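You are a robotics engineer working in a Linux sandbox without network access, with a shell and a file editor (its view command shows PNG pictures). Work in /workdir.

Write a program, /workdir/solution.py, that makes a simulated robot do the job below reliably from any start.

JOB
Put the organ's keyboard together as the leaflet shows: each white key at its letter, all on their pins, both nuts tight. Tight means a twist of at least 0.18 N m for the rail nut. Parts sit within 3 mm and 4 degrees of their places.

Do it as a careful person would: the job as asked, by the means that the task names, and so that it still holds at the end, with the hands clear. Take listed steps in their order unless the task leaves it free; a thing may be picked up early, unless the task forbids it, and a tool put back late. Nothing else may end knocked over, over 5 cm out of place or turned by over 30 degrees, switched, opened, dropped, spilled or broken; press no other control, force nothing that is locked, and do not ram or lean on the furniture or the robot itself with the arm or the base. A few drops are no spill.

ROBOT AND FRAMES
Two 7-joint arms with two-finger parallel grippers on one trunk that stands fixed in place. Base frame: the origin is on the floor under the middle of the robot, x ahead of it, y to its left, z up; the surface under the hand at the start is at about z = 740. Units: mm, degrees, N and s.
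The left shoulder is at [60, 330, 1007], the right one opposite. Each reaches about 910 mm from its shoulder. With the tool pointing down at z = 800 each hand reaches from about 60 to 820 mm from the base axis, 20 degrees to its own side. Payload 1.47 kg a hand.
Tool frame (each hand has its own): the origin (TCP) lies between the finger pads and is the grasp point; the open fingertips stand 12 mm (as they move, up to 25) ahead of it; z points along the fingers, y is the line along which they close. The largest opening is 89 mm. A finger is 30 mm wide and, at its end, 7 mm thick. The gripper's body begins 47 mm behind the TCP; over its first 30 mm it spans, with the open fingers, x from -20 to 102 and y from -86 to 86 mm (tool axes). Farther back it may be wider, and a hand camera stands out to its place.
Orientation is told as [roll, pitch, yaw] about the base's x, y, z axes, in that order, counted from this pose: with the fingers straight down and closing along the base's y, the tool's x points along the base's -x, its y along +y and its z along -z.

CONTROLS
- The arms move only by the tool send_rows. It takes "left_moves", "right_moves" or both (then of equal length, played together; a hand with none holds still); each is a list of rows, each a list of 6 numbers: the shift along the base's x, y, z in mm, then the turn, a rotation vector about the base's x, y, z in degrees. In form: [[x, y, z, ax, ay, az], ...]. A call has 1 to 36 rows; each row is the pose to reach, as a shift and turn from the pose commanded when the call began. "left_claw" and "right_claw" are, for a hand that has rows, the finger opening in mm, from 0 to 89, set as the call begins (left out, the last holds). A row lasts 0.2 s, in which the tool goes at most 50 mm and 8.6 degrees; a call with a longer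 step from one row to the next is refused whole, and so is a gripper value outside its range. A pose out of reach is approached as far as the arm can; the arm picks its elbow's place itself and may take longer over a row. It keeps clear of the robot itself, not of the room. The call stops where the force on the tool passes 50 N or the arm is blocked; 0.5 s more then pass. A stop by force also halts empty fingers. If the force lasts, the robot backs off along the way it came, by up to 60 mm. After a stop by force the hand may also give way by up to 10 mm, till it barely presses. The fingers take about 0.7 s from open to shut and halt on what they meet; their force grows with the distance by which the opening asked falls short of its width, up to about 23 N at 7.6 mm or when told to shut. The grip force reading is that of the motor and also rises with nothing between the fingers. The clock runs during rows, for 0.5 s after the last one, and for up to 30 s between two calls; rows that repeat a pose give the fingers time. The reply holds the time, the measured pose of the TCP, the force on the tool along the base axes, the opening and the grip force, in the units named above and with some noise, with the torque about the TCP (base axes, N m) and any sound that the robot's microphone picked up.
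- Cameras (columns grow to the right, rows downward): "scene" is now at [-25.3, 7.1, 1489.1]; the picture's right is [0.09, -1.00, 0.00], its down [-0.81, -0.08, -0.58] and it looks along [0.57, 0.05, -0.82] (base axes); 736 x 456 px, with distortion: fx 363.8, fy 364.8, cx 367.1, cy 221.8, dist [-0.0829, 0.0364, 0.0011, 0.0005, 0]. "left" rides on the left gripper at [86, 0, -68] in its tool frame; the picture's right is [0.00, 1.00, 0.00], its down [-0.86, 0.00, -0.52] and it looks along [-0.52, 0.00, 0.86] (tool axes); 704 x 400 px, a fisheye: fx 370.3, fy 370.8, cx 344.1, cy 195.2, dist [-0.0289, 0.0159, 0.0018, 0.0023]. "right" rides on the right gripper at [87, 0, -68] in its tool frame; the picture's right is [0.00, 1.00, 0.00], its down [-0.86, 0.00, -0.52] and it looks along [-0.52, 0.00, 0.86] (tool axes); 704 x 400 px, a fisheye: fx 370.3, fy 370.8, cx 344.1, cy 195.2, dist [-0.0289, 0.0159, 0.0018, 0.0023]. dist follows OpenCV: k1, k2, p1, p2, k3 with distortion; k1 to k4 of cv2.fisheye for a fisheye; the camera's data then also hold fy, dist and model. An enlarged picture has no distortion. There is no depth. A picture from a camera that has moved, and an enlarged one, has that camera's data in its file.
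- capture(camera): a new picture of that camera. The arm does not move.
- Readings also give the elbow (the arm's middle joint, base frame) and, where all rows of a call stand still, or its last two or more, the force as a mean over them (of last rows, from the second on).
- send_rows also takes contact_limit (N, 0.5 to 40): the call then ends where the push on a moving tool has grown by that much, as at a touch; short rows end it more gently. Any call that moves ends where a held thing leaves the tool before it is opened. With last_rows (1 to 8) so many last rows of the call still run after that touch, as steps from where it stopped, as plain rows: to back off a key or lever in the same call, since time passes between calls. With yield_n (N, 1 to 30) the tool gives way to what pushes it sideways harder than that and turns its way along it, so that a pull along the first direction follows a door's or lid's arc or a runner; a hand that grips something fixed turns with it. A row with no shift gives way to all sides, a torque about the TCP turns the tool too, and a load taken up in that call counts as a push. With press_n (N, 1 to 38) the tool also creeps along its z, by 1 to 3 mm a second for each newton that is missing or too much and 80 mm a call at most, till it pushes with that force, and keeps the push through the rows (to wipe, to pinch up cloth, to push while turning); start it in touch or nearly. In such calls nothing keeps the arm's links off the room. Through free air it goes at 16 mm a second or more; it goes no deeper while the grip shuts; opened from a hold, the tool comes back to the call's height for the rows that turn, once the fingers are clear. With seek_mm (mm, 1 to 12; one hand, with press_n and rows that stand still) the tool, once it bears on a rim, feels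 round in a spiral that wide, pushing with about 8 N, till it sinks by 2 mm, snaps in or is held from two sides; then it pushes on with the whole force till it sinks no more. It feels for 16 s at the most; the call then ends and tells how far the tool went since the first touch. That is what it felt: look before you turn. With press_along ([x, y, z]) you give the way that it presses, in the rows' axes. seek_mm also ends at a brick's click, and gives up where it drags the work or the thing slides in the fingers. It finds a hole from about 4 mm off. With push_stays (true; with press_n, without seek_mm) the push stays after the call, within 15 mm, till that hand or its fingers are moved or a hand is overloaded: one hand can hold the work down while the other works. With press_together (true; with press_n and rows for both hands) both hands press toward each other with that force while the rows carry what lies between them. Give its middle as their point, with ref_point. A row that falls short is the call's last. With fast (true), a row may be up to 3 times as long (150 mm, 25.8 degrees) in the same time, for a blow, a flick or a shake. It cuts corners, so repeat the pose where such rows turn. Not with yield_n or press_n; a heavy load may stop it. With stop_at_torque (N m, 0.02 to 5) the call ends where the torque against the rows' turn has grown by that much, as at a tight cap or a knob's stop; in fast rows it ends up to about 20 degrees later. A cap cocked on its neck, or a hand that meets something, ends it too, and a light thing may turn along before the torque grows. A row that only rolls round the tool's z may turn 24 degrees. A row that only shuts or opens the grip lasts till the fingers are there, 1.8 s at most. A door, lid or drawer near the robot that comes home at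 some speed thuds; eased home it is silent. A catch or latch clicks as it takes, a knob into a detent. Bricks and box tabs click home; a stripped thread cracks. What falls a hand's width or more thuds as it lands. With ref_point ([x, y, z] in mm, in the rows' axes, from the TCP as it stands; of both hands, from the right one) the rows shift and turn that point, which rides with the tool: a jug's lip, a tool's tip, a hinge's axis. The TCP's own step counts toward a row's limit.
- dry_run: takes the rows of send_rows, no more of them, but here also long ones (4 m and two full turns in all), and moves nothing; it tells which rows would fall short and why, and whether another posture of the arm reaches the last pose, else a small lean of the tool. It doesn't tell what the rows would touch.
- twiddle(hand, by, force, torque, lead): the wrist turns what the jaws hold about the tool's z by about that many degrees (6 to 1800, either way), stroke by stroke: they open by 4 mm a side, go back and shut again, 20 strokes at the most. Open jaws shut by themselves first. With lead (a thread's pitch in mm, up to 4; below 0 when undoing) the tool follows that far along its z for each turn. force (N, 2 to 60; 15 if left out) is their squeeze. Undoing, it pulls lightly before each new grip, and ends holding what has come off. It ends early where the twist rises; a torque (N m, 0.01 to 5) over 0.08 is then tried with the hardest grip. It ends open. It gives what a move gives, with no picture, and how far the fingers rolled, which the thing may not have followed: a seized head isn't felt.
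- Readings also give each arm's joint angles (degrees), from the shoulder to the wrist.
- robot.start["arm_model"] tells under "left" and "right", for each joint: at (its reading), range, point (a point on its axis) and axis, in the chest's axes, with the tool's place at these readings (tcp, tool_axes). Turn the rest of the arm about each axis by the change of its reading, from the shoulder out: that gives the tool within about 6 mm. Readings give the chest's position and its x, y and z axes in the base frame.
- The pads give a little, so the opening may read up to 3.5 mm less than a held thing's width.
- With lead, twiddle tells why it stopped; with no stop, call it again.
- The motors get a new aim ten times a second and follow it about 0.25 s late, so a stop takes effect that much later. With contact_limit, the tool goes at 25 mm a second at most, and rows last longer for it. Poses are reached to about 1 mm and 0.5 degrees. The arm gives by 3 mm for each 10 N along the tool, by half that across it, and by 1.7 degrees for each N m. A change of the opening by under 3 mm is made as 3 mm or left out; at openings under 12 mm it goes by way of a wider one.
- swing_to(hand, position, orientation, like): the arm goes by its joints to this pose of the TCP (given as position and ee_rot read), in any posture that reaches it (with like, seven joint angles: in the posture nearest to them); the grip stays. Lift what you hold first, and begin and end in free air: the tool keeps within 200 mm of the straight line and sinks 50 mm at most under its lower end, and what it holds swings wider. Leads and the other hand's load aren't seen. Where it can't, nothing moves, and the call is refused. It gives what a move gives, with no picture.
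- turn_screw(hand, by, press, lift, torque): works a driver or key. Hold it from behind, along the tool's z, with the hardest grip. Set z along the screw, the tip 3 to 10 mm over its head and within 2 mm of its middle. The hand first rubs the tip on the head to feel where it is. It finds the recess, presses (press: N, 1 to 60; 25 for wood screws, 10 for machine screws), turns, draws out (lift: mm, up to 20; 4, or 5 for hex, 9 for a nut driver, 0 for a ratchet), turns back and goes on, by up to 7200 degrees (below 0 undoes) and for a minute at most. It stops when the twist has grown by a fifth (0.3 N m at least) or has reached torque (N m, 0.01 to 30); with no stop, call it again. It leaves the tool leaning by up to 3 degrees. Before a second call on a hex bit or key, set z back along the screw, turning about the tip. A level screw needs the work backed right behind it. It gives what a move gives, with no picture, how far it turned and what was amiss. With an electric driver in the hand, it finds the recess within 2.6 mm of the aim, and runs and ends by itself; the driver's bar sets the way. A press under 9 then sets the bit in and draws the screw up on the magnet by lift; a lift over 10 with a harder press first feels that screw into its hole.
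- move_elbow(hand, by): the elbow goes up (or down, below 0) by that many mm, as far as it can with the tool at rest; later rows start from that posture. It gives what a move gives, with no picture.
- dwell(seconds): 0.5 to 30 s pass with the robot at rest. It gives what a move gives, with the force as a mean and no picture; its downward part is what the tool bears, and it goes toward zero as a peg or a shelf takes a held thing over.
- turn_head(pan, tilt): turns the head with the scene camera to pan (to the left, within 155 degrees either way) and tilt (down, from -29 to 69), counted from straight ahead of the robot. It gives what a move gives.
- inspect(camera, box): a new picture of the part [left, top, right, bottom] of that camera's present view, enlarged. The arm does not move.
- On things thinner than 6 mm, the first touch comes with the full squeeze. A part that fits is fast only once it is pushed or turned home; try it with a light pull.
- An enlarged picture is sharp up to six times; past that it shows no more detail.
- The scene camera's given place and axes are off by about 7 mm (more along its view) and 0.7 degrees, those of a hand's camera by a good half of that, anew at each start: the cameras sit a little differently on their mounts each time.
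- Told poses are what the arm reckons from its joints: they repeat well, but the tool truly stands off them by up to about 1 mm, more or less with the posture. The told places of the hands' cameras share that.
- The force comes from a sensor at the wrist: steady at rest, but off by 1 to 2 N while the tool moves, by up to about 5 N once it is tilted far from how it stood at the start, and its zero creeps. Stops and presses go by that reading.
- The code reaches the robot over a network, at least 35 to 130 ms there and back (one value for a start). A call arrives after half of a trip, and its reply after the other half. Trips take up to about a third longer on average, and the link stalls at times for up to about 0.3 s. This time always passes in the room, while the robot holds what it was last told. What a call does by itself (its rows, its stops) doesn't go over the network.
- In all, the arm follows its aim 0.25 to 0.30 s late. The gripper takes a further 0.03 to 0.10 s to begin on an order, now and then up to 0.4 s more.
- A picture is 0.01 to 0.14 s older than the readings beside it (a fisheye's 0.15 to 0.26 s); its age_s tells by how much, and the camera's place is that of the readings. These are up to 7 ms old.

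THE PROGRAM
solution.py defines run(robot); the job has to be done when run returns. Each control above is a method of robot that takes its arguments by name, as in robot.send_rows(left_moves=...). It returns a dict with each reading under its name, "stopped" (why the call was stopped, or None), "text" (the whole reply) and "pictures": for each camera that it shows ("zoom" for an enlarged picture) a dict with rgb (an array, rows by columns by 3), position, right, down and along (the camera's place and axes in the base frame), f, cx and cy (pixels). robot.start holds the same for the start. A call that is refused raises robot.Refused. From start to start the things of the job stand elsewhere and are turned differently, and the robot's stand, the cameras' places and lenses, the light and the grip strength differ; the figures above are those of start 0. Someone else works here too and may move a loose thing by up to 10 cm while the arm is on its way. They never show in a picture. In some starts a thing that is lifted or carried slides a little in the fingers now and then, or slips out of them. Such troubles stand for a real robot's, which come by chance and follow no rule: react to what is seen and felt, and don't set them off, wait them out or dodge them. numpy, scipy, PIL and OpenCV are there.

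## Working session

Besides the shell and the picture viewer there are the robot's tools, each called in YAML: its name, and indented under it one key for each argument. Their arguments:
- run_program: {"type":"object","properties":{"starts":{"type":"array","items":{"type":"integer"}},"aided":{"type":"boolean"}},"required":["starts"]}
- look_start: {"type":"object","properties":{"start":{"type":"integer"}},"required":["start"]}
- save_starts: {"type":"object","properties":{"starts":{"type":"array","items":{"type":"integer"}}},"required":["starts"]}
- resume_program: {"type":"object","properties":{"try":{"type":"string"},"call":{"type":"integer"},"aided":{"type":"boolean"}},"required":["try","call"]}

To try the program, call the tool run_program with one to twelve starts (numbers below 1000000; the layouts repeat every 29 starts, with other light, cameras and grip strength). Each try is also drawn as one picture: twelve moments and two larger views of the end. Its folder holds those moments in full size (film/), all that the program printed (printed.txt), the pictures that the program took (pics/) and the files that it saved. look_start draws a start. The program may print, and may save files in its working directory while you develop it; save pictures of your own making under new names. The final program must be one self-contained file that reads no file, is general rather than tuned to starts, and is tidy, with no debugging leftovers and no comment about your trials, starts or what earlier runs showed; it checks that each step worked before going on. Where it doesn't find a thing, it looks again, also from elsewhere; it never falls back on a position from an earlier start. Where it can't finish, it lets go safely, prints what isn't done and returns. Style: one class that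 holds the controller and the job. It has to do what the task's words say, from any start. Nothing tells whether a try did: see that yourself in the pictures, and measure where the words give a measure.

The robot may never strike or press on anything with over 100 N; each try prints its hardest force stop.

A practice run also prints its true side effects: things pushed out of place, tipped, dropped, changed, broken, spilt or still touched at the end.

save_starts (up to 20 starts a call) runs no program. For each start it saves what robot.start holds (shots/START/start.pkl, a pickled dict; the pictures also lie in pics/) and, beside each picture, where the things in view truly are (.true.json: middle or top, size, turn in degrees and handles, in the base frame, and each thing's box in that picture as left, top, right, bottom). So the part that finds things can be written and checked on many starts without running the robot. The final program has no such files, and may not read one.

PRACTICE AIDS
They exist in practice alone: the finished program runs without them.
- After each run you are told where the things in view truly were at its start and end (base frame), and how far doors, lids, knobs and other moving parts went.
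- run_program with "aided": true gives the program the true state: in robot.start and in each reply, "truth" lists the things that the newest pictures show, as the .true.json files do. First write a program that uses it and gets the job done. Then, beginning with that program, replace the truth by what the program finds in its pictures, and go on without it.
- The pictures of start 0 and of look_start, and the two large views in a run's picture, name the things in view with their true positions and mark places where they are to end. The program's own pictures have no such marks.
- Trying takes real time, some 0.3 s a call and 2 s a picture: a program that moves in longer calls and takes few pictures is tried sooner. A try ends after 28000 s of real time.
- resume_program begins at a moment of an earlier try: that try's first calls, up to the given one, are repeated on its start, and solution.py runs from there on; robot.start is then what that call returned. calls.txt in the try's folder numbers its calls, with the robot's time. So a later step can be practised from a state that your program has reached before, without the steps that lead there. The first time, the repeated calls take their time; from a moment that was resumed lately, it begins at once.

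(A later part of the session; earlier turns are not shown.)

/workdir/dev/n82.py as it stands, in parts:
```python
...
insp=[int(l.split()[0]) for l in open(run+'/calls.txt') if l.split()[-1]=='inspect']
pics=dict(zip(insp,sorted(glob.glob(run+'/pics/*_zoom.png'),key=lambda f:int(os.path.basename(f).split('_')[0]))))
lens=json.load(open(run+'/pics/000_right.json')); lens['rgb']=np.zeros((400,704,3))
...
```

run_program:
  starts: [88,89,92,93,95,97,99,101,103,111]
  aided: false

```text
start 88: the program ran to its end; ended at 1690 s after 874 calls; force stops 0; side effects: none; picture: runs/058_start88/film.png
truly, at the start (base frame, mm): white organ key middle [495.0, -237.0, 749.0], turned -91.0 degrees; black organ key middle [571.0, 468.0, 754.0], turned -101.0 degrees; white organ key middle [576.0, 387.0, 749.0], turned -90.0 degrees; black organ key middle [680.0, 246.0, 754.0], turned -65.0 degrees; white organ key middle [484.0, 227.0, 749.0], turned -81.0 degrees; white organ key middle [790.0, -335.0, 749.0], turned -85.0 degrees; black organ key middle [556.0, -183.0, 754.0], turned -88.0 degrees; white organ key middle [609.0, 588.0, 749.0], turned -71.0 degrees; black organ key middle [626.0, -311.0, 754.0], turned -74.0 degrees; white organ key middle [460.0, -316.0, 749.0], turned -100.0 degrees; black organ key middle [709.0, -203.0, 754.0], turned 10.0 degrees; white organ key middle [567.0, 339.0, 749.0], turned -89.0 degrees; wide organ key middle [571.0, -141.0, 749.0], turned -89.0 degrees; front strip middle [446.0, 144.0, 751.0], turned 172.0 degrees; hold-down rail middle [788.0, 376.0, 746.0], turned -99.0 degrees; rail nut middle [921.0, -260.0, 748.0], turned -76.0 degrees
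truly, at the end (base frame, mm): white organ key middle [666.0, 132.0, 771.0], turned -90.0 degrees; black organ key middle [691.0, 122.0, 776.0], turned -90.0 degrees; white organ key middle [666.0, 109.0, 771.0], turned -90.0 degrees; black organ key middle [691.0, 94.0, 776.0], turned -90.0 degrees; white organ key middle [666.0, 85.0, 771.0], turned -90.0 degrees; white organ key middle [665.0, 61.0, 771.0], turned -90.0 degrees; black organ key middle [689.0, 53.0, 776.0], turned -90.0 degrees; white organ key middle [666.0, 38.0, 771.0], turned -90.0 degrees; black organ key middle [690.0, 26.0, 776.0], turned -90.0 degrees; white organ key middle [666.0, 15.0, 771.0], turned -90.0 degrees; black organ key middle [691.0, 0.0, 776.0], turned -90.0 degrees; white organ key middle [666.0, -9.0, 771.0], turned -90.0 degrees; wide organ key middle [665.0, -32.0, 771.0], turned -90.0 degrees; front strip middle [571.0, 50.0, 763.0], turned 90.0 degrees; hold-down rail middle [725.0, 50.0, 788.0], turned 90.0 degrees; rail nut middle [724.0, -62.0, 802.0], turned -56.0 degrees
key D: the D part slipped out of the fingers
key A: the fingers closed to 0.0 mm, not on the A part
left nut: the nut part slipped out of the fingers

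start 89: the program ran to its end; ended at 1557 s after 782 calls; force stops 0; side effects: none; picture: runs/058_start89/film.png
truly, at the start (base frame, mm): white organ key middle [612.0, -190.0, 749.0], turned -88.0 degrees; black organ key middle [620.0, 518.0, 754.0], turned -107.0 degrees; white organ key middle [536.0, 439.0, 749.0], turned -95.0 degrees; black organ key middle [627.0, 339.0, 754.0], turned 81.0 degrees; white organ key middle [591.0, 265.0, 749.0], turned 109.0 degrees; white organ key middle [675.0, -348.0, 749.0], turned -108.0 degrees; black organ key middle [520.0, -142.0, 754.0], turned -101.0 degrees; white organ key middle [502.0, 610.0, 749.0], turned -20.0 degrees; black organ key middle [575.0, -234.0, 754.0], turned -92.0 degrees; white organ key middle [583.0, -282.0, 749.0], turned -92.0 degrees; black organ key middle [756.0, -120.0, 754.0], turned 159.0 degrees; white organ key middle [579.0, 391.0, 749.0], turned -90.0 degrees; wide organ key middle [627.0, -76.0, 749.0], turned 75.0 degrees; front strip middle [396.0, 126.0, 751.0], turned -124.0 degrees; hold-down rail middle [726.0, 417.0, 746.0], turned 84.0 degrees; rail nut middle [860.0, -297.0, 748.0], turned 107.0 degrees
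truly, at the end (base frame, mm): white organ key middle [666.0, 182.0, 771.0], turned -90.0 degrees; black organ key middle [690.0, 145.0, 776.0], turned -90.0 degrees; white organ key middle [666.0, 159.0, 771.0], turned -90.0 degrees; black organ key middle [691.0, 76.0, 776.0], turned -90.0 degrees; white organ key middle [666.0, 135.0, 771.0], turned -90.0 degrees; white organ key middle [666.0, 112.0, 771.0], turned -90.0 degrees; black organ key middle [691.0, 173.0, 776.0], turned -90.0 degrees; white organ key middle [666.0, 88.0, 771.0], turned -90.0 degrees; black organ key middle [690.0, 103.0, 776.0], turned -90.0 degrees; white organ key middle [666.0, 65.0, 771.0], turned -90.0 degrees; black organ key middle [691.0, 50.0, 776.0], turned -90.0 degrees; white organ key middle [666.0, 41.0, 771.0], turned -90.0 degrees; wide organ key middle [665.0, 18.0, 771.0], turned -90.0 degrees; front strip middle [571.0, 100.0, 763.0], turned -90.0 degrees; hold-down rail middle [724.0, 100.0, 788.0], turned 90.0 degrees; rail nut middle [724.0, 212.0, 802.0], turned 155.0 degrees
key F: the fingers closed to 0.0 mm, not on the F part

start 92: the program ran to its end; ended at 1542 s after 744 calls; force stops 0; side effects: none; picture: runs/058_start92/film.png
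truly, at the start (base frame, mm): white organ key middle [560.0, -233.0, 749.0], turned -86.0 degrees; black organ key middle [581.0, 460.0, 754.0], turned -95.0 degrees; white organ key middle [605.0, 391.0, 749.0], turned -86.0 degrees; black organ key middle [584.0, 278.0, 754.0], turned -71.0 degrees; white organ key middle [569.0, 221.0, 749.0], turned -87.0 degrees; white organ key middle [608.0, -443.0, 749.0], turned -178.0 degrees; black organ key middle [536.0, -130.0, 754.0], turned -90.0 degrees; white organ key middle [556.0, 524.0, 749.0], turned -93.0 degrees; black organ key middle [524.0, -276.0, 754.0], turned -85.0 degrees; white organ key middle [633.0, -319.0, 749.0], turned -90.0 degrees; black organ key middle [655.0, -182.0, 754.0], turned -97.0 degrees; white organ key middle [579.0, 345.0, 749.0], turned -90.0 degrees; wide organ key middle [415.0, -63.0, 749.0], turned -92.0 degrees; front strip middle [406.0, 94.0, 751.0], turned 95.0 degrees; hold-down rail middle [754.0, 331.0, 746.0], turned -77.0 degrees; rail nut middle [738.0, -259.0, 748.0], turned -101.0 degrees
truly, at the end (base frame, mm): white organ key middle [665.0, 132.0, 771.0], turned -90.0 degrees; black organ key middle [691.0, 123.0, 776.0], turned -90.0 degrees; white organ key middle [666.0, 108.0, 771.0], turned -90.0 degrees; black organ key middle [691.0, 53.0, 776.0], turned -90.0 degrees; white organ key middle [666.0, 85.0, 771.0], turned -90.0 degrees; white organ key middle [665.0, 62.0, 771.0], turned -90.0 degrees; black organ key middle [691.0, 94.0, 776.0], turned -90.0 degrees; white organ key middle [666.0, 38.0, 771.0], turned -90.0 degrees; black organ key middle [690.0, 26.0, 776.0], turned -90.0 degrees; white organ key middle [666.0, 15.0, 771.0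], turned -90.0 degrees; black organ key middle [691.0, -1.0, 776.0], turned -90.0 degrees; white organ key middle [665.0, -9.0, 771.0], turned -90.0 degrees; wide organ key middle [666.0, -32.0, 771.0], turned -90.0 degrees; front strip middle [571.0, 50.0, 763.0], turned 90.0 degrees; hold-down rail middle [724.0, 50.0, 788.0], turned -90.0 degrees; rail nut middle [724.0, 162.0, 802.0], turned -82.0 degrees
left nut: the nut part slipped out of the fingers

start 93: the program ran to its end; ended at 1430 s after 737 calls; force stops 0; side effects: none; picture: runs/058_start93/film.png
truly, at the start (base frame, mm): white organ key middle [589.0, -330.0, 749.0], turned -88.0 degrees; black organ key middle [595.0, 368.0, 754.0], turned -119.0 degrees; white organ key middle [529.0, 288.0, 749.0], turned -83.0 degrees; black organ key middle [592.0, 182.0, 754.0], turned -89.0 degrees; white organ key middle [576.0, 125.0, 749.0], turned 104.0 degrees; white organ key middle [682.0, -546.0, 749.0], turned -82.0 degrees; black organ key middle [580.0, -290.0, 754.0], turned -90.0 degrees; white organ key middle [554.0, 486.0, 749.0], turned -97.0 degrees; black organ key middle [497.0, -375.0, 754.0], turned 91.0 degrees; white organ key middle [602.0, -412.0, 749.0], turned -88.0 degrees; black organ key middle [735.0, -296.0, 754.0], turned 34.0 degrees; white organ key middle [572.0, 224.0, 749.0], turned -89.0 degrees; wide organ key middle [536.0, -238.0, 749.0], turned -90.0 degrees; front strip middle [441.0, -142.0, 751.0], turned -30.0 degrees; hold-down rail middle [784.0, 324.0, 746.0], turned -100.0 degrees; rail nut middle [830.0, -340.0, 748.0], turned 87.0 degrees
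truly, at the end (base frame, mm): white organ key middle [666.0, 32.0, 771.0], turned -90.0 degrees; black organ key middle [690.0, 23.0, 776.0], turned -90.0 degrees; white organ key middle [665.0, 9.0, 771.0], turned -90.0 degrees; black organ key middle [691.0, -73.0, 776.0], turned -90.0 degrees; white organ key middle [666.0, -15.0, 771.0], turned -90.0 degrees; white organ key middle [666.0, -38.0, 771.0], turned -90.0 degrees; black organ key middle [691.0, -6.0, 776.0], turned -90.0 degrees; white organ key middle [665.0, -62.0, 771.0], turned -90.0 degrees; black organ key middle [690.0, -101.0, 776.0], turned -90.0 degrees; white organ key middle [665.0, -86.0, 771.0], turned -90.0 degrees; black organ key middle [690.0, -46.0, 776.0], turned -90.0 degrees; white organ key middle [665.0, -109.0, 771.0], turned -90.0 degrees; wide organ key middle [666.0, -132.0, 771.0], turned -90.0 degrees; front strip middle [571.0, -50.0, 763.0], turned -90.0 degrees; hold-down rail middle [725.0, -50.0, 788.0], turned 90.0 degrees; rail nut middle [724.0, -162.0, 802.0], turned 65.0 degrees

start 95: the program ran to its end; ended at 1510 s after 763 calls; force stops 0; side effects: none; picture: runs/058_start95/film.png
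truly, at the start (base frame, mm): white organ key middle [580.0, -132.0, 749.0], turned -89.0 degrees; black organ key middle [445.0, 507.0, 754.0], turned 42.0 degrees; white organ key middle [599.0, 499.0, 749.0], turned -80.0 degrees; black organ key middle [594.0, 369.0, 754.0], turned -88.0 degrees; white organ key middle [526.0, 300.0, 749.0], turned -74.0 degrees; white organ key middle [591.0, -319.0, 749.0], turned -76.0 degrees; black organ key middle [608.0, -75.0, 754.0], turned -89.0 degrees; white organ key middle [542.0, 682.0, 749.0], turned 99.0 degrees; black organ key middle [540.0, -177.0, 754.0], turned -87.0 degrees; white organ key middle [523.0, -236.0, 749.0], turned 93.0 degrees; black organ key middle [748.0, -131.0, 754.0], turned 76.0 degrees; white organ key middle [593.0, 434.0, 749.0], turned -84.0 degrees; wide organ key middle [575.0, -13.0, 749.0], turned -106.0 degrees; front strip middle [415.0, 198.0, 751.0], turned 157.0 degrees; hold-down rail middle [806.0, 437.0, 746.0], turned -39.0 degrees; rail nut middle [753.0, -185.0, 748.0], turned -76.0 degrees
truly, at the end (base frame, mm): white organ key middle [666.0, 232.0, 771.0], turned -90.0 degrees; black organ key middle [691.0, 153.0, 776.0], turned -90.0 degrees; white organ key middle [665.0, 208.0, 771.0], turned -90.0 degrees; black organ key middle [691.0, 195.0, 776.0], turned -90.0 degrees; white organ key middle [666.0, 185.0, 771.0], turned -90.0 degrees; white organ key middle [666.0, 162.0, 771.0], turned -90.0 degrees; black organ key middle [691.0, 222.0, 776.0], turned -90.0 degrees; white organ key middle [666.0, 138.0, 771.0], turned -90.0 degrees; black organ key middle [690.0, 126.0, 776.0], turned -90.0 degrees; white organ key middle [666.0, 114.0,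 771.0], turned -90.0 degrees; black organ key middle [691.0, 99.0, 776.0], turned -90.0 degrees; white organ key middle [666.0, 91.0, 771.0], turned -90.0 degrees; wide organ key middle [666.0, 67.0, 771.0], turned -90.0 degrees; front strip middle [571.0, 150.0, 763.0], turned 90.0 degrees; hold-down rail middle [725.0, 149.0, 788.0], turned -90.0 degrees; rail nut middle [724.0, 38.0, 802.0], turned -84.0 degrees
key D: the fingers closed to 0.0 mm, not on the D part

start 97: the program ran to its end; ended at 1681 s after 818 calls; force stops 0; side effects: none; picture: runs/058_start97/film.png
truly, at the start (base frame, mm): white organ key middle [582.0, -126.0, 749.0], turned -92.0 degrees; black organ key middle [704.0, 538.0, 754.0], turned -98.0 degrees; white organ key middle [569.0, 483.0, 749.0], turned -92.0 degrees; black organ key middle [649.0, 367.0, 754.0], turned -72.0 degrees; white organ key middle [505.0, 283.0, 749.0], turned -45.0 degrees; white organ key middle [449.0, -306.0, 749.0], turned -175.0 degrees; black organ key middle [620.0, -85.0, 754.0], turned -88.0 degrees; white organ key middle [528.0, 618.0, 749.0], turned 56.0 degrees; black organ key middle [597.0, -177.0, 754.0], turned -95.0 degrees; white organ key middle [661.0, -301.0, 749.0], turned 145.0 degrees; black organ key middle [777.0, -102.0, 754.0], turned 115.0 degrees; white organ key middle [537.0, 431.0, 749.0], turned -96.0 degrees; wide organ key middle [539.0, -39.0, 749.0], turned -83.0 degrees; front strip middle [441.0, 69.0, 751.0], turned 28.0 degrees; hold-down rail middle [804.0, 366.0, 746.0], turned -88.0 degrees; rail nut middle [899.0, -199.0, 748.0], turned 148.0 degrees
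truly, at the end (base frame, mm): white organ key middle [666.0, 232.0, 771.0], turned -90.0 degrees; black organ key middle [689.0, 195.0, 776.0], turned -90.0 degrees; white organ key middle [665.0, 209.0, 771.0], turned -90.0 degrees; black organ key middle [690.0, 223.0, 776.0], turned -90.0 degrees; white organ key middle [665.0, 185.0, 771.0], turned -90.0 degrees; white organ key middle [665.0, 162.0, 771.0], turned -90.0 degrees; black organ key middle [691.0, 153.0, 776.0], turned -90.0 degrees; white organ key middle [666.0, 138.0, 771.0], turned -90.0 degrees; black organ key middle [690.0, 126.0, 776.0], turned -90.0 degrees; white organ key middle [666.0, 115.0, 771.0], turned -90.0 degrees; black organ key middle [691.0, 100.0, 776.0], turned -90.0 degrees; white organ key middle [666.0, 91.0, 771.0], turned -90.0 degrees; wide organ key middle [665.0, 68.0, 771.0], turned -90.0 degrees; front strip middle [571.0, 150.0, 763.0], turned 90.0 degrees; hold-down rail middle [724.0, 151.0, 788.0], turned 90.0 degrees; rail nut middle [724.0, 38.0, 802.0], turned -114.0 degrees
key F: the F part slipped out of the fingers
hold-down rail: no hand could get round the rail part

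start 99: the program ran to its end; ended at 1538 s after 809 calls; force stops 0; side effects: none; picture: runs/058_start99/film.png
truly, at the start (base frame, mm): white organ key middle [595.0, -232.0, 749.0], turned -91.0 degrees; black organ key middle [610.0, 429.0, 754.0], turned -94.0 degrees; white organ key middle [591.0, 385.0, 749.0], turned -86.0 degrees; black organ key middle [601.0, 284.0, 754.0], turned -96.0 degrees; white organ key middle [548.0, 213.0, 749.0], turned -72.0 degrees; white organ key middle [627.0, -464.0, 749.0], turned -66.0 degrees; black organ key middle [621.0, -118.0, 754.0], turned -81.0 degrees; white organ key middle [767.0, 387.0, 749.0], turned 141.0 degrees; black organ key middle [460.0, -169.0, 754.0], turned -97.0 degrees; white organ key middle [594.0, -352.0, 749.0], turned -98.0 degrees; black organ key middle [736.0, -167.0, 754.0], turned 35.0 degrees; white organ key middle [595.0, 328.0, 749.0], turned -93.0 degrees; wide organ key middle [442.0, -86.0, 749.0], turned -60.0 degrees; front strip middle [407.0, 36.0, 751.0], turned 154.0 degrees; hold-down rail middle [446.0, 473.0, 746.0], turned -1.0 degrees; rail nut middle [852.0, -254.0, 748.0], turned -137.0 degrees
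truly, at the end (base frame, mm): white organ key middle [666.0, 132.0, 771.0], turned -90.0 degrees; black organ key middle [691.0, 122.0, 776.0], turned -90.0 degrees; white organ key middle [666.0, 108.0, 771.0], turned -90.0 degrees; black organ key middle [691.0, 53.0, 776.0], turned -90.0 degrees; white organ key middle [666.0, 85.0, 771.0], turned -90.0 degrees; white organ key middle [665.0, 62.0, 771.0], turned -90.0 degrees; black organ key middle [690.0, 26.0, 776.0], turned -90.0 degrees; white organ key middle [665.0, 38.0, 771.0], turned -90.0 degrees; black organ key middle [690.0, 94.0, 776.0], turned -90.0 degrees; white organ key middle [665.0, 14.0, 771.0], turned -90.0 degrees; black organ key middle [691.0, 0.0, 776.0], turned -90.0 degrees; white organ key middle [666.0, -9.0, 771.0], turned -90.0 degrees; wide organ key middle [666.0, -32.0, 771.0], turned -90.0 degrees; front strip middle [571.0, 50.0, 763.0], turned 90.0 degrees; hold-down rail middle [724.0, 50.0, 788.0], turned 90.0 degrees; rail nut middle [724.0, -62.0, 802.0], turned -142.0 degrees
key A: the fingers closed to 0.0 mm, not on the A part

start 101: the program ran to its end; ended at 1606 s after 772 calls; force stops 0; side effects: none; picture: runs/058_start101/film.png
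truly, at the start (base frame, mm): white organ key middle [615.0, -337.0, 749.0], turned -93.0 degrees; black organ key middle [621.0, 335.0, 754.0], turned -90.0 degrees; white organ key middle [610.0, 292.0, 749.0], turned -88.0 degrees; black organ key middle [606.0, 194.0, 754.0], turned -88.0 degrees; white organ key middle [661.0, 134.0, 749.0], turned -105.0 degrees; white organ key middle [600.0, -494.0, 749.0], turned 91.0 degrees; black organ key middle [551.0, -294.0, 754.0], turned -94.0 degrees; white organ key middle [566.0, 374.0, 749.0], turned -94.0 degrees; black organ key middle [587.0, -384.0, 754.0], turned -92.0 degrees; white organ key middle [520.0, -430.0, 749.0], turned 82.0 degrees; black organ key middle [772.0, -281.0, 754.0], turned 94.0 degrees; white organ key middle [583.0, 232.0, 749.0], turned -89.0 degrees; wide organ key middle [511.0, -206.0, 749.0], turned -89.0 degrees; front strip middle [383.0, 68.0, 751.0], turned -180.0 degrees; hold-down rail middle [599.0, 484.0, 746.0], turned -179.0 degrees; rail nut middle [826.0, -328.0, 748.0], turned -59.0 degrees
truly, at the end (base frame, mm): white organ key middle [666.0, 32.0, 771.0], turned -90.0 degrees; black organ key middle [690.0, -74.0, 776.0], turned -90.0 degrees; white organ key middle [666.0, 9.0, 771.0], turned -90.0 degrees; black organ key middle [691.0, 23.0, 776.0], turned -90.0 degrees; white organ key middle [666.0, -15.0, 771.0], turned -90.0 degrees; white organ key middle [666.0, -38.0, 771.0], turned -90.0 degrees; black organ key middle [691.0, -46.0, 776.0], turned -90.0 degrees; white organ key middle [666.0, -62.0, 771.0], turned -90.0 degrees; black organ key middle [691.0, -5.0, 776.0], turned -90.0 degrees; white organ key middle [666.0, -85.0, 771.0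], turned -90.0 degrees; black organ key middle [691.0, -100.0, 776.0], turned -90.0 degrees; white organ key middle [665.0, -109.0, 771.0], turned -90.0 degrees; wide organ key middle [665.0, -132.0, 771.0], turned -90.0 degrees; front strip middle [571.0, -50.0, 763.0], turned -90.0 degrees; hold-down rail middle [725.0, -50.0, 788.0], turned -90.0 degrees; rail nut middle [724.0, -162.0, 802.0], turned -57.0 degrees
key A: a finger landed on something by the A part

start 103: the program ran to its end; ended at 1767 s after 851 calls; force stops 0; side effects: none; picture: runs/058_start103/film.png
truly, at the start (base frame, mm): white organ key middle [562.0, -132.0, 749.0], turned -97.0 degrees; black organ key middle [546.0, 546.0, 754.0], turned -75.0 degrees; white organ key middle [342.0, 426.0, 749.0], turned 5.0 degrees; black organ key middle [726.0, 376.0, 754.0], turned -100.0 degrees; white organ key middle [539.0, 347.0, 749.0], turned -96.0 degrees; white organ key middle [655.0, -369.0, 749.0], turned -94.0 degrees; black organ key middle [591.0, -77.0, 754.0], turned -93.0 degrees; white organ key middle [549.0, 688.0, 749.0], turned 157.0 degrees; black organ key middle [565.0, -191.0, 754.0], turned -95.0 degrees; white organ key middle [597.0, -253.0, 749.0], turned -86.0 degrees; black organ key middle [718.0, -87.0, 754.0], turned 165.0 degrees; white organ key middle [696.0, 452.0, 749.0], turned -79.0 degrees; wide organ key middle [533.0, -5.0, 749.0], turned -93.0 degrees; front strip middle [413.0, 153.0, 751.0], turned 67.0 degrees; hold-down rail middle [904.0, 454.0, 746.0], turned -69.0 degrees; rail nut middle [713.0, -187.0, 748.0], turned -75.0 degrees
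truly, at the end (base frame, mm): white organ key middle [666.0, 232.0, 771.0], turned -90.0 degrees; black organ key middle [690.0, 195.0, 776.0], turned -90.0 degrees; white organ key middle [666.0, 209.0, 771.0], turned -90.0 degrees; black organ key middle [691.0, 153.0, 776.0], turned -90.0 degrees; white organ key middle [666.0, 185.0, 771.0], turned -90.0 degrees; white organ key middle [666.0, 162.0, 771.0], turned -90.0 degrees; black organ key middle [691.0, 222.0, 776.0], turned -90.0 degrees; white organ key middle [666.0, 138.0, 771.0], turned -90.0 degrees; black organ key middle [690.0, 126.0, 776.0], turned -90.0 degrees; white organ key middle [666.0, 114.0, 771.0], turned -90.0 degrees; black organ key middle [691.0, 99.0, 776.0], turned -90.0 degrees; white organ key middle [666.0, 91.0, 771.0], turned -90.0 degrees; wide organ key middle [666.0, 68.0, 771.0], turned -90.0 degrees; front strip middle [571.0, 150.0, 763.0], turned 90.0 degrees; hold-down rail middle [725.0, 150.0, 788.0], turned 90.0 degrees; rail nut middle [724.0, 262.0, 802.0], turned 156.0 degrees
key C: a finger landed on something by the C part
hold-down rail: the fingers closed to 0.0 mm, not on the rail part
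hold-down rail: the fingers closed to 0.0 mm, not on the rail part
hold-down rail: no hand could get round the rail part
hold-down rail: the fingers closed to 0.0 mm, not on the rail part

start 111: the program ran to its end; ended at 1582 s after 775 calls; force stops 0; side effects: none; picture: runs/058_start111/film.png
truly, at the start (base frame, mm): white organ key middle [600.0, -290.0, 749.0], turned -87.0 degrees; black organ key middle [393.0, 334.0, 754.0], turned -120.0 degrees; white organ key middle [689.0, 372.0, 749.0], turned -101.0 degrees; black organ key middle [621.0, 230.0, 754.0], turned -88.0 degrees; white organ key middle [599.0, 188.0, 749.0], turned -94.0 degrees; white organ key middle [563.0, -501.0, 749.0], turned 136.0 degrees; black organ key middle [569.0, -247.0, 754.0], turned -87.0 degrees; white organ key middle [553.0, 525.0, 749.0], turned 143.0 degrees; black organ key middle [596.0, -329.0, 754.0], turned -89.0 degrees; white organ key middle [536.0, -366.0, 749.0], turned -90.0 degrees; black organ key middle [769.0, -245.0, 754.0], turned -158.0 degrees; white organ key middle [562.0, 282.0, 749.0], turned -95.0 degrees; wide organ key middle [638.0, -198.0, 749.0], turned -88.0 degrees; front strip middle [394.0, 53.0, 751.0], turned 140.0 degrees; hold-down rail middle [838.0, 354.0, 746.0], turned 74.0 degrees; rail nut middle [786.0, -372.0, 748.0], turned 132.0 degrees
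truly, at the end (base frame, mm): white organ key middle [666.0, 82.0, 771.0], turned -90.0 degrees; black organ key middle [691.0, 73.0, 776.0], turned -90.0 degrees; white organ key middle [666.0, 58.0, 771.0], turned -90.0 degrees; black organ key middle [691.0, 44.0, 776.0], turned -90.0 degrees; white organ key middle [666.0, 35.0, 771.0], turned -90.0 degrees; white organ key middle [665.0, 11.0, 771.0], turned -90.0 degrees; black organ key middle [690.0, 3.0, 776.0], turned -90.0 degrees; white organ key middle [666.0, -12.0, 771.0], turned -90.0 degrees; black organ key middle [691.0, -24.0, 776.0], turned -90.0 degrees; white organ key middle [666.0, -36.0, 771.0], turned -90.0 degrees; black organ key middle [691.0, -51.0, 776.0], turned -90.0 degrees; white organ key middle [666.0, -59.0, 771.0], turned -90.0 degrees; wide organ key middle [666.0, -82.0, 771.0], turned -90.0 degrees; front strip middle [571.0, 0.0, 763.0], turned 90.0 degrees; hold-down rail middle [725.0, 0.0, 788.0], turned -90.0 degrees; rail nut middle [724.0, 112.0, 802.0], turned 129.0 degrees
black key 3: the black part slipped out of the fingers
hold-down rail: no hand could get round the rail part
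hold-down rail: the rail part slipped out of the fingers
```

```bash
cd /workdir; md5sum solution.py; cat runs/058_*/printed.txt | grep -c "slipped out"; grep -l "slipped out" runs/058_*/printed.txt | wc -l; cat runs/058_*/printed.txt | grep -c "finger landed"; cat runs/058_*/printed.txt | grep -c "closed to 0.0"; grep -l "Giving up" runs/058_*/printed.txt; python3 - <<'E'
import glob,cv2,numpy as np,os
tiles=[];ends=[]
for s in (88,89,92,93,95,97,99,101,103,111):
    run=f'runs/058_start{s}'
    pics=sorted(glob.glob(run+'/pics/*_zoom.png'),key=lambda f:int(os.path.basename(f).split('_')[0]))
    for f in pics[-2:]:
        im=cv2.imread(f); im=(255*(im/255.)**.75).astype(np.uint8); im=cv2.resize(im[60:640,40:660],(400,374),interpolation=cv2.INTER_AREA); cv2.putText(im,str(s),(5,22),0,.7,(0,255,255),2); tiles.append(im)
    im=cv2.imread(sorted(glob.glob(run+'/film/*'))[-1]); h,w=im.shape[:2]
    im=cv2.resize(im[int(h*.12):int(h*.62),int(w*.28):int(w*.68)],(400,310),interpolation=cv2.INTER_CUBIC); cv2.putText(im,str(s),(5,22),0,.7,(0,255,255),2); ends.append(im)
cv2.imwrite('tmp/e58a.jpg',np.vstack([np.hstack(tiles[i:i+4]) for i in range(0,20,4)]),[1,88])
cv2.imwrite('tmp/e58b.jpg',np.vstack([np.hstack(ends[i:i+5]) for i in (0,5)]),[1,92])
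E
```

```text
aa74ea235631b3407b169b797c75506a  solution.py
6
4
2
7
```

View /workdir/tmp/e58a.jpg

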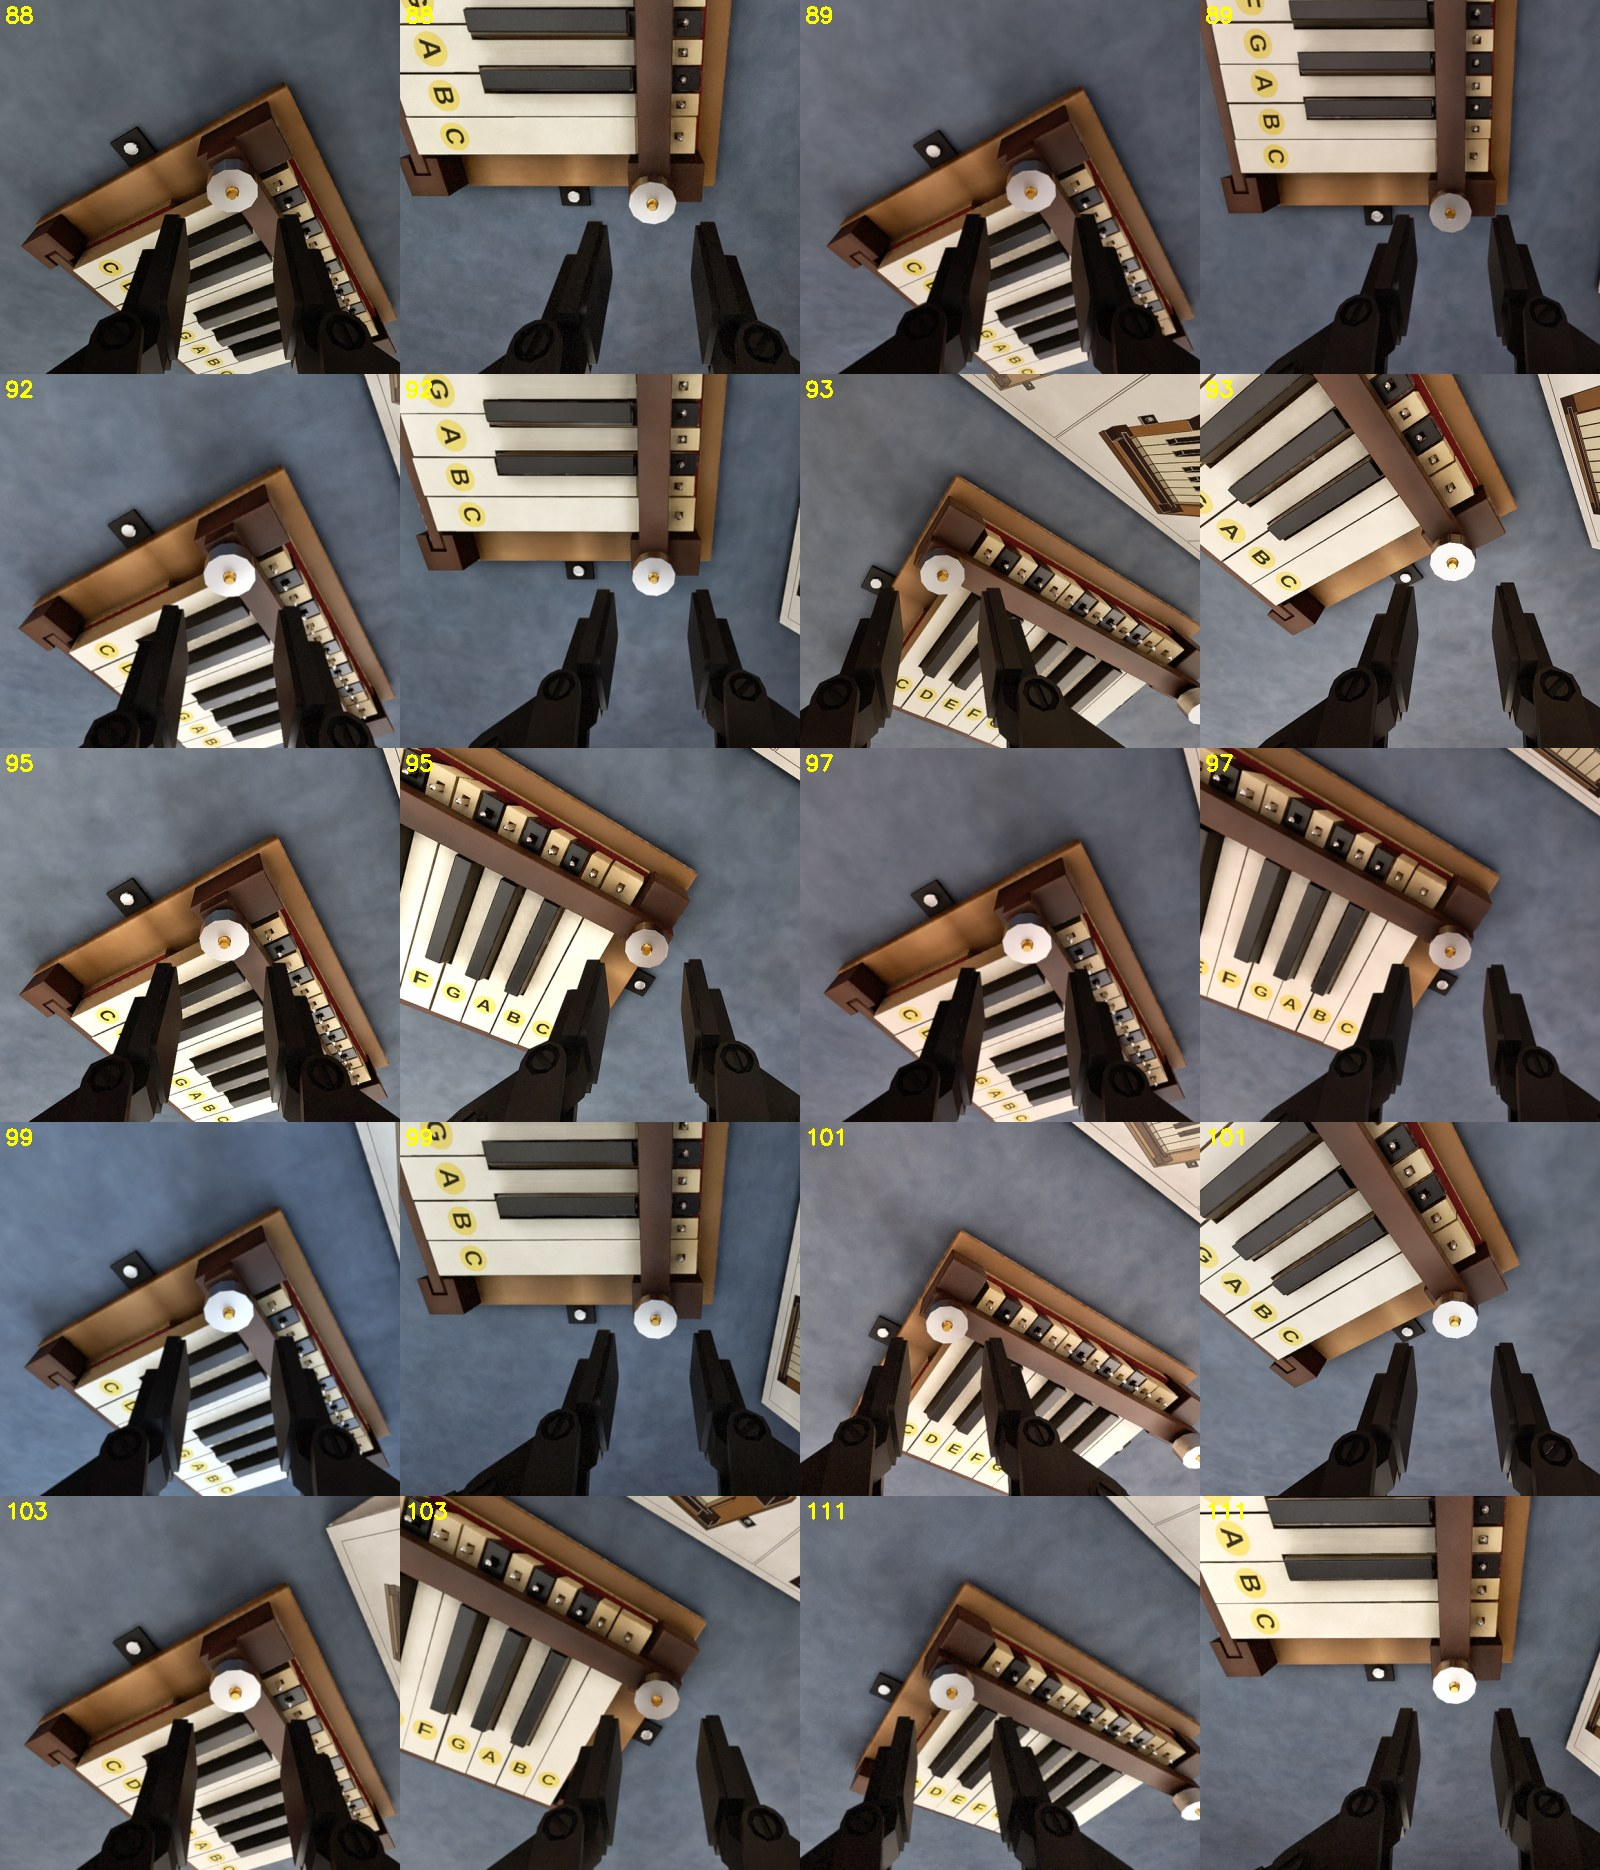

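View /workdir/tmp/e58b.jpg

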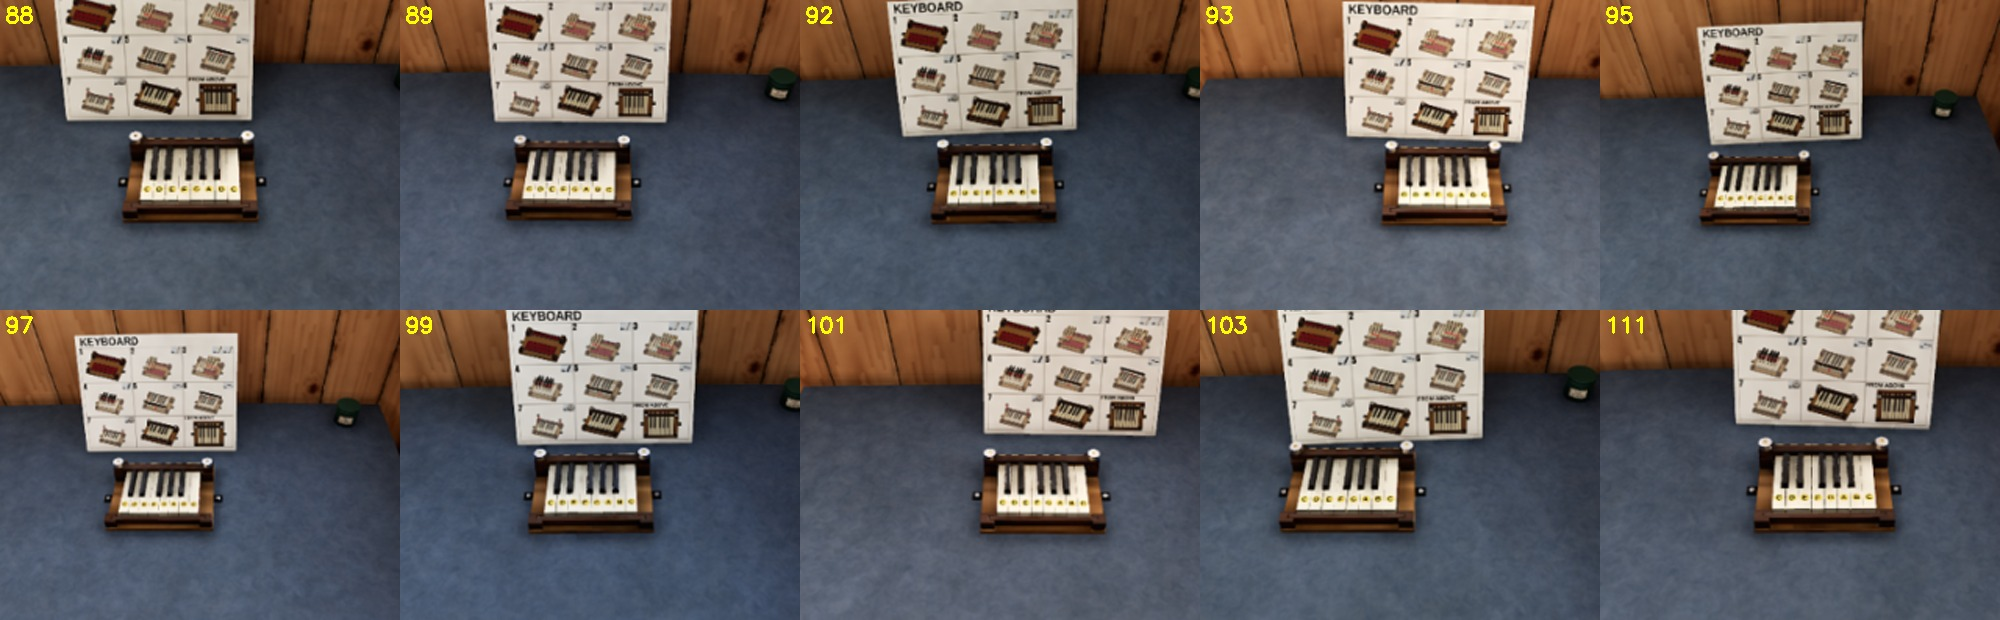

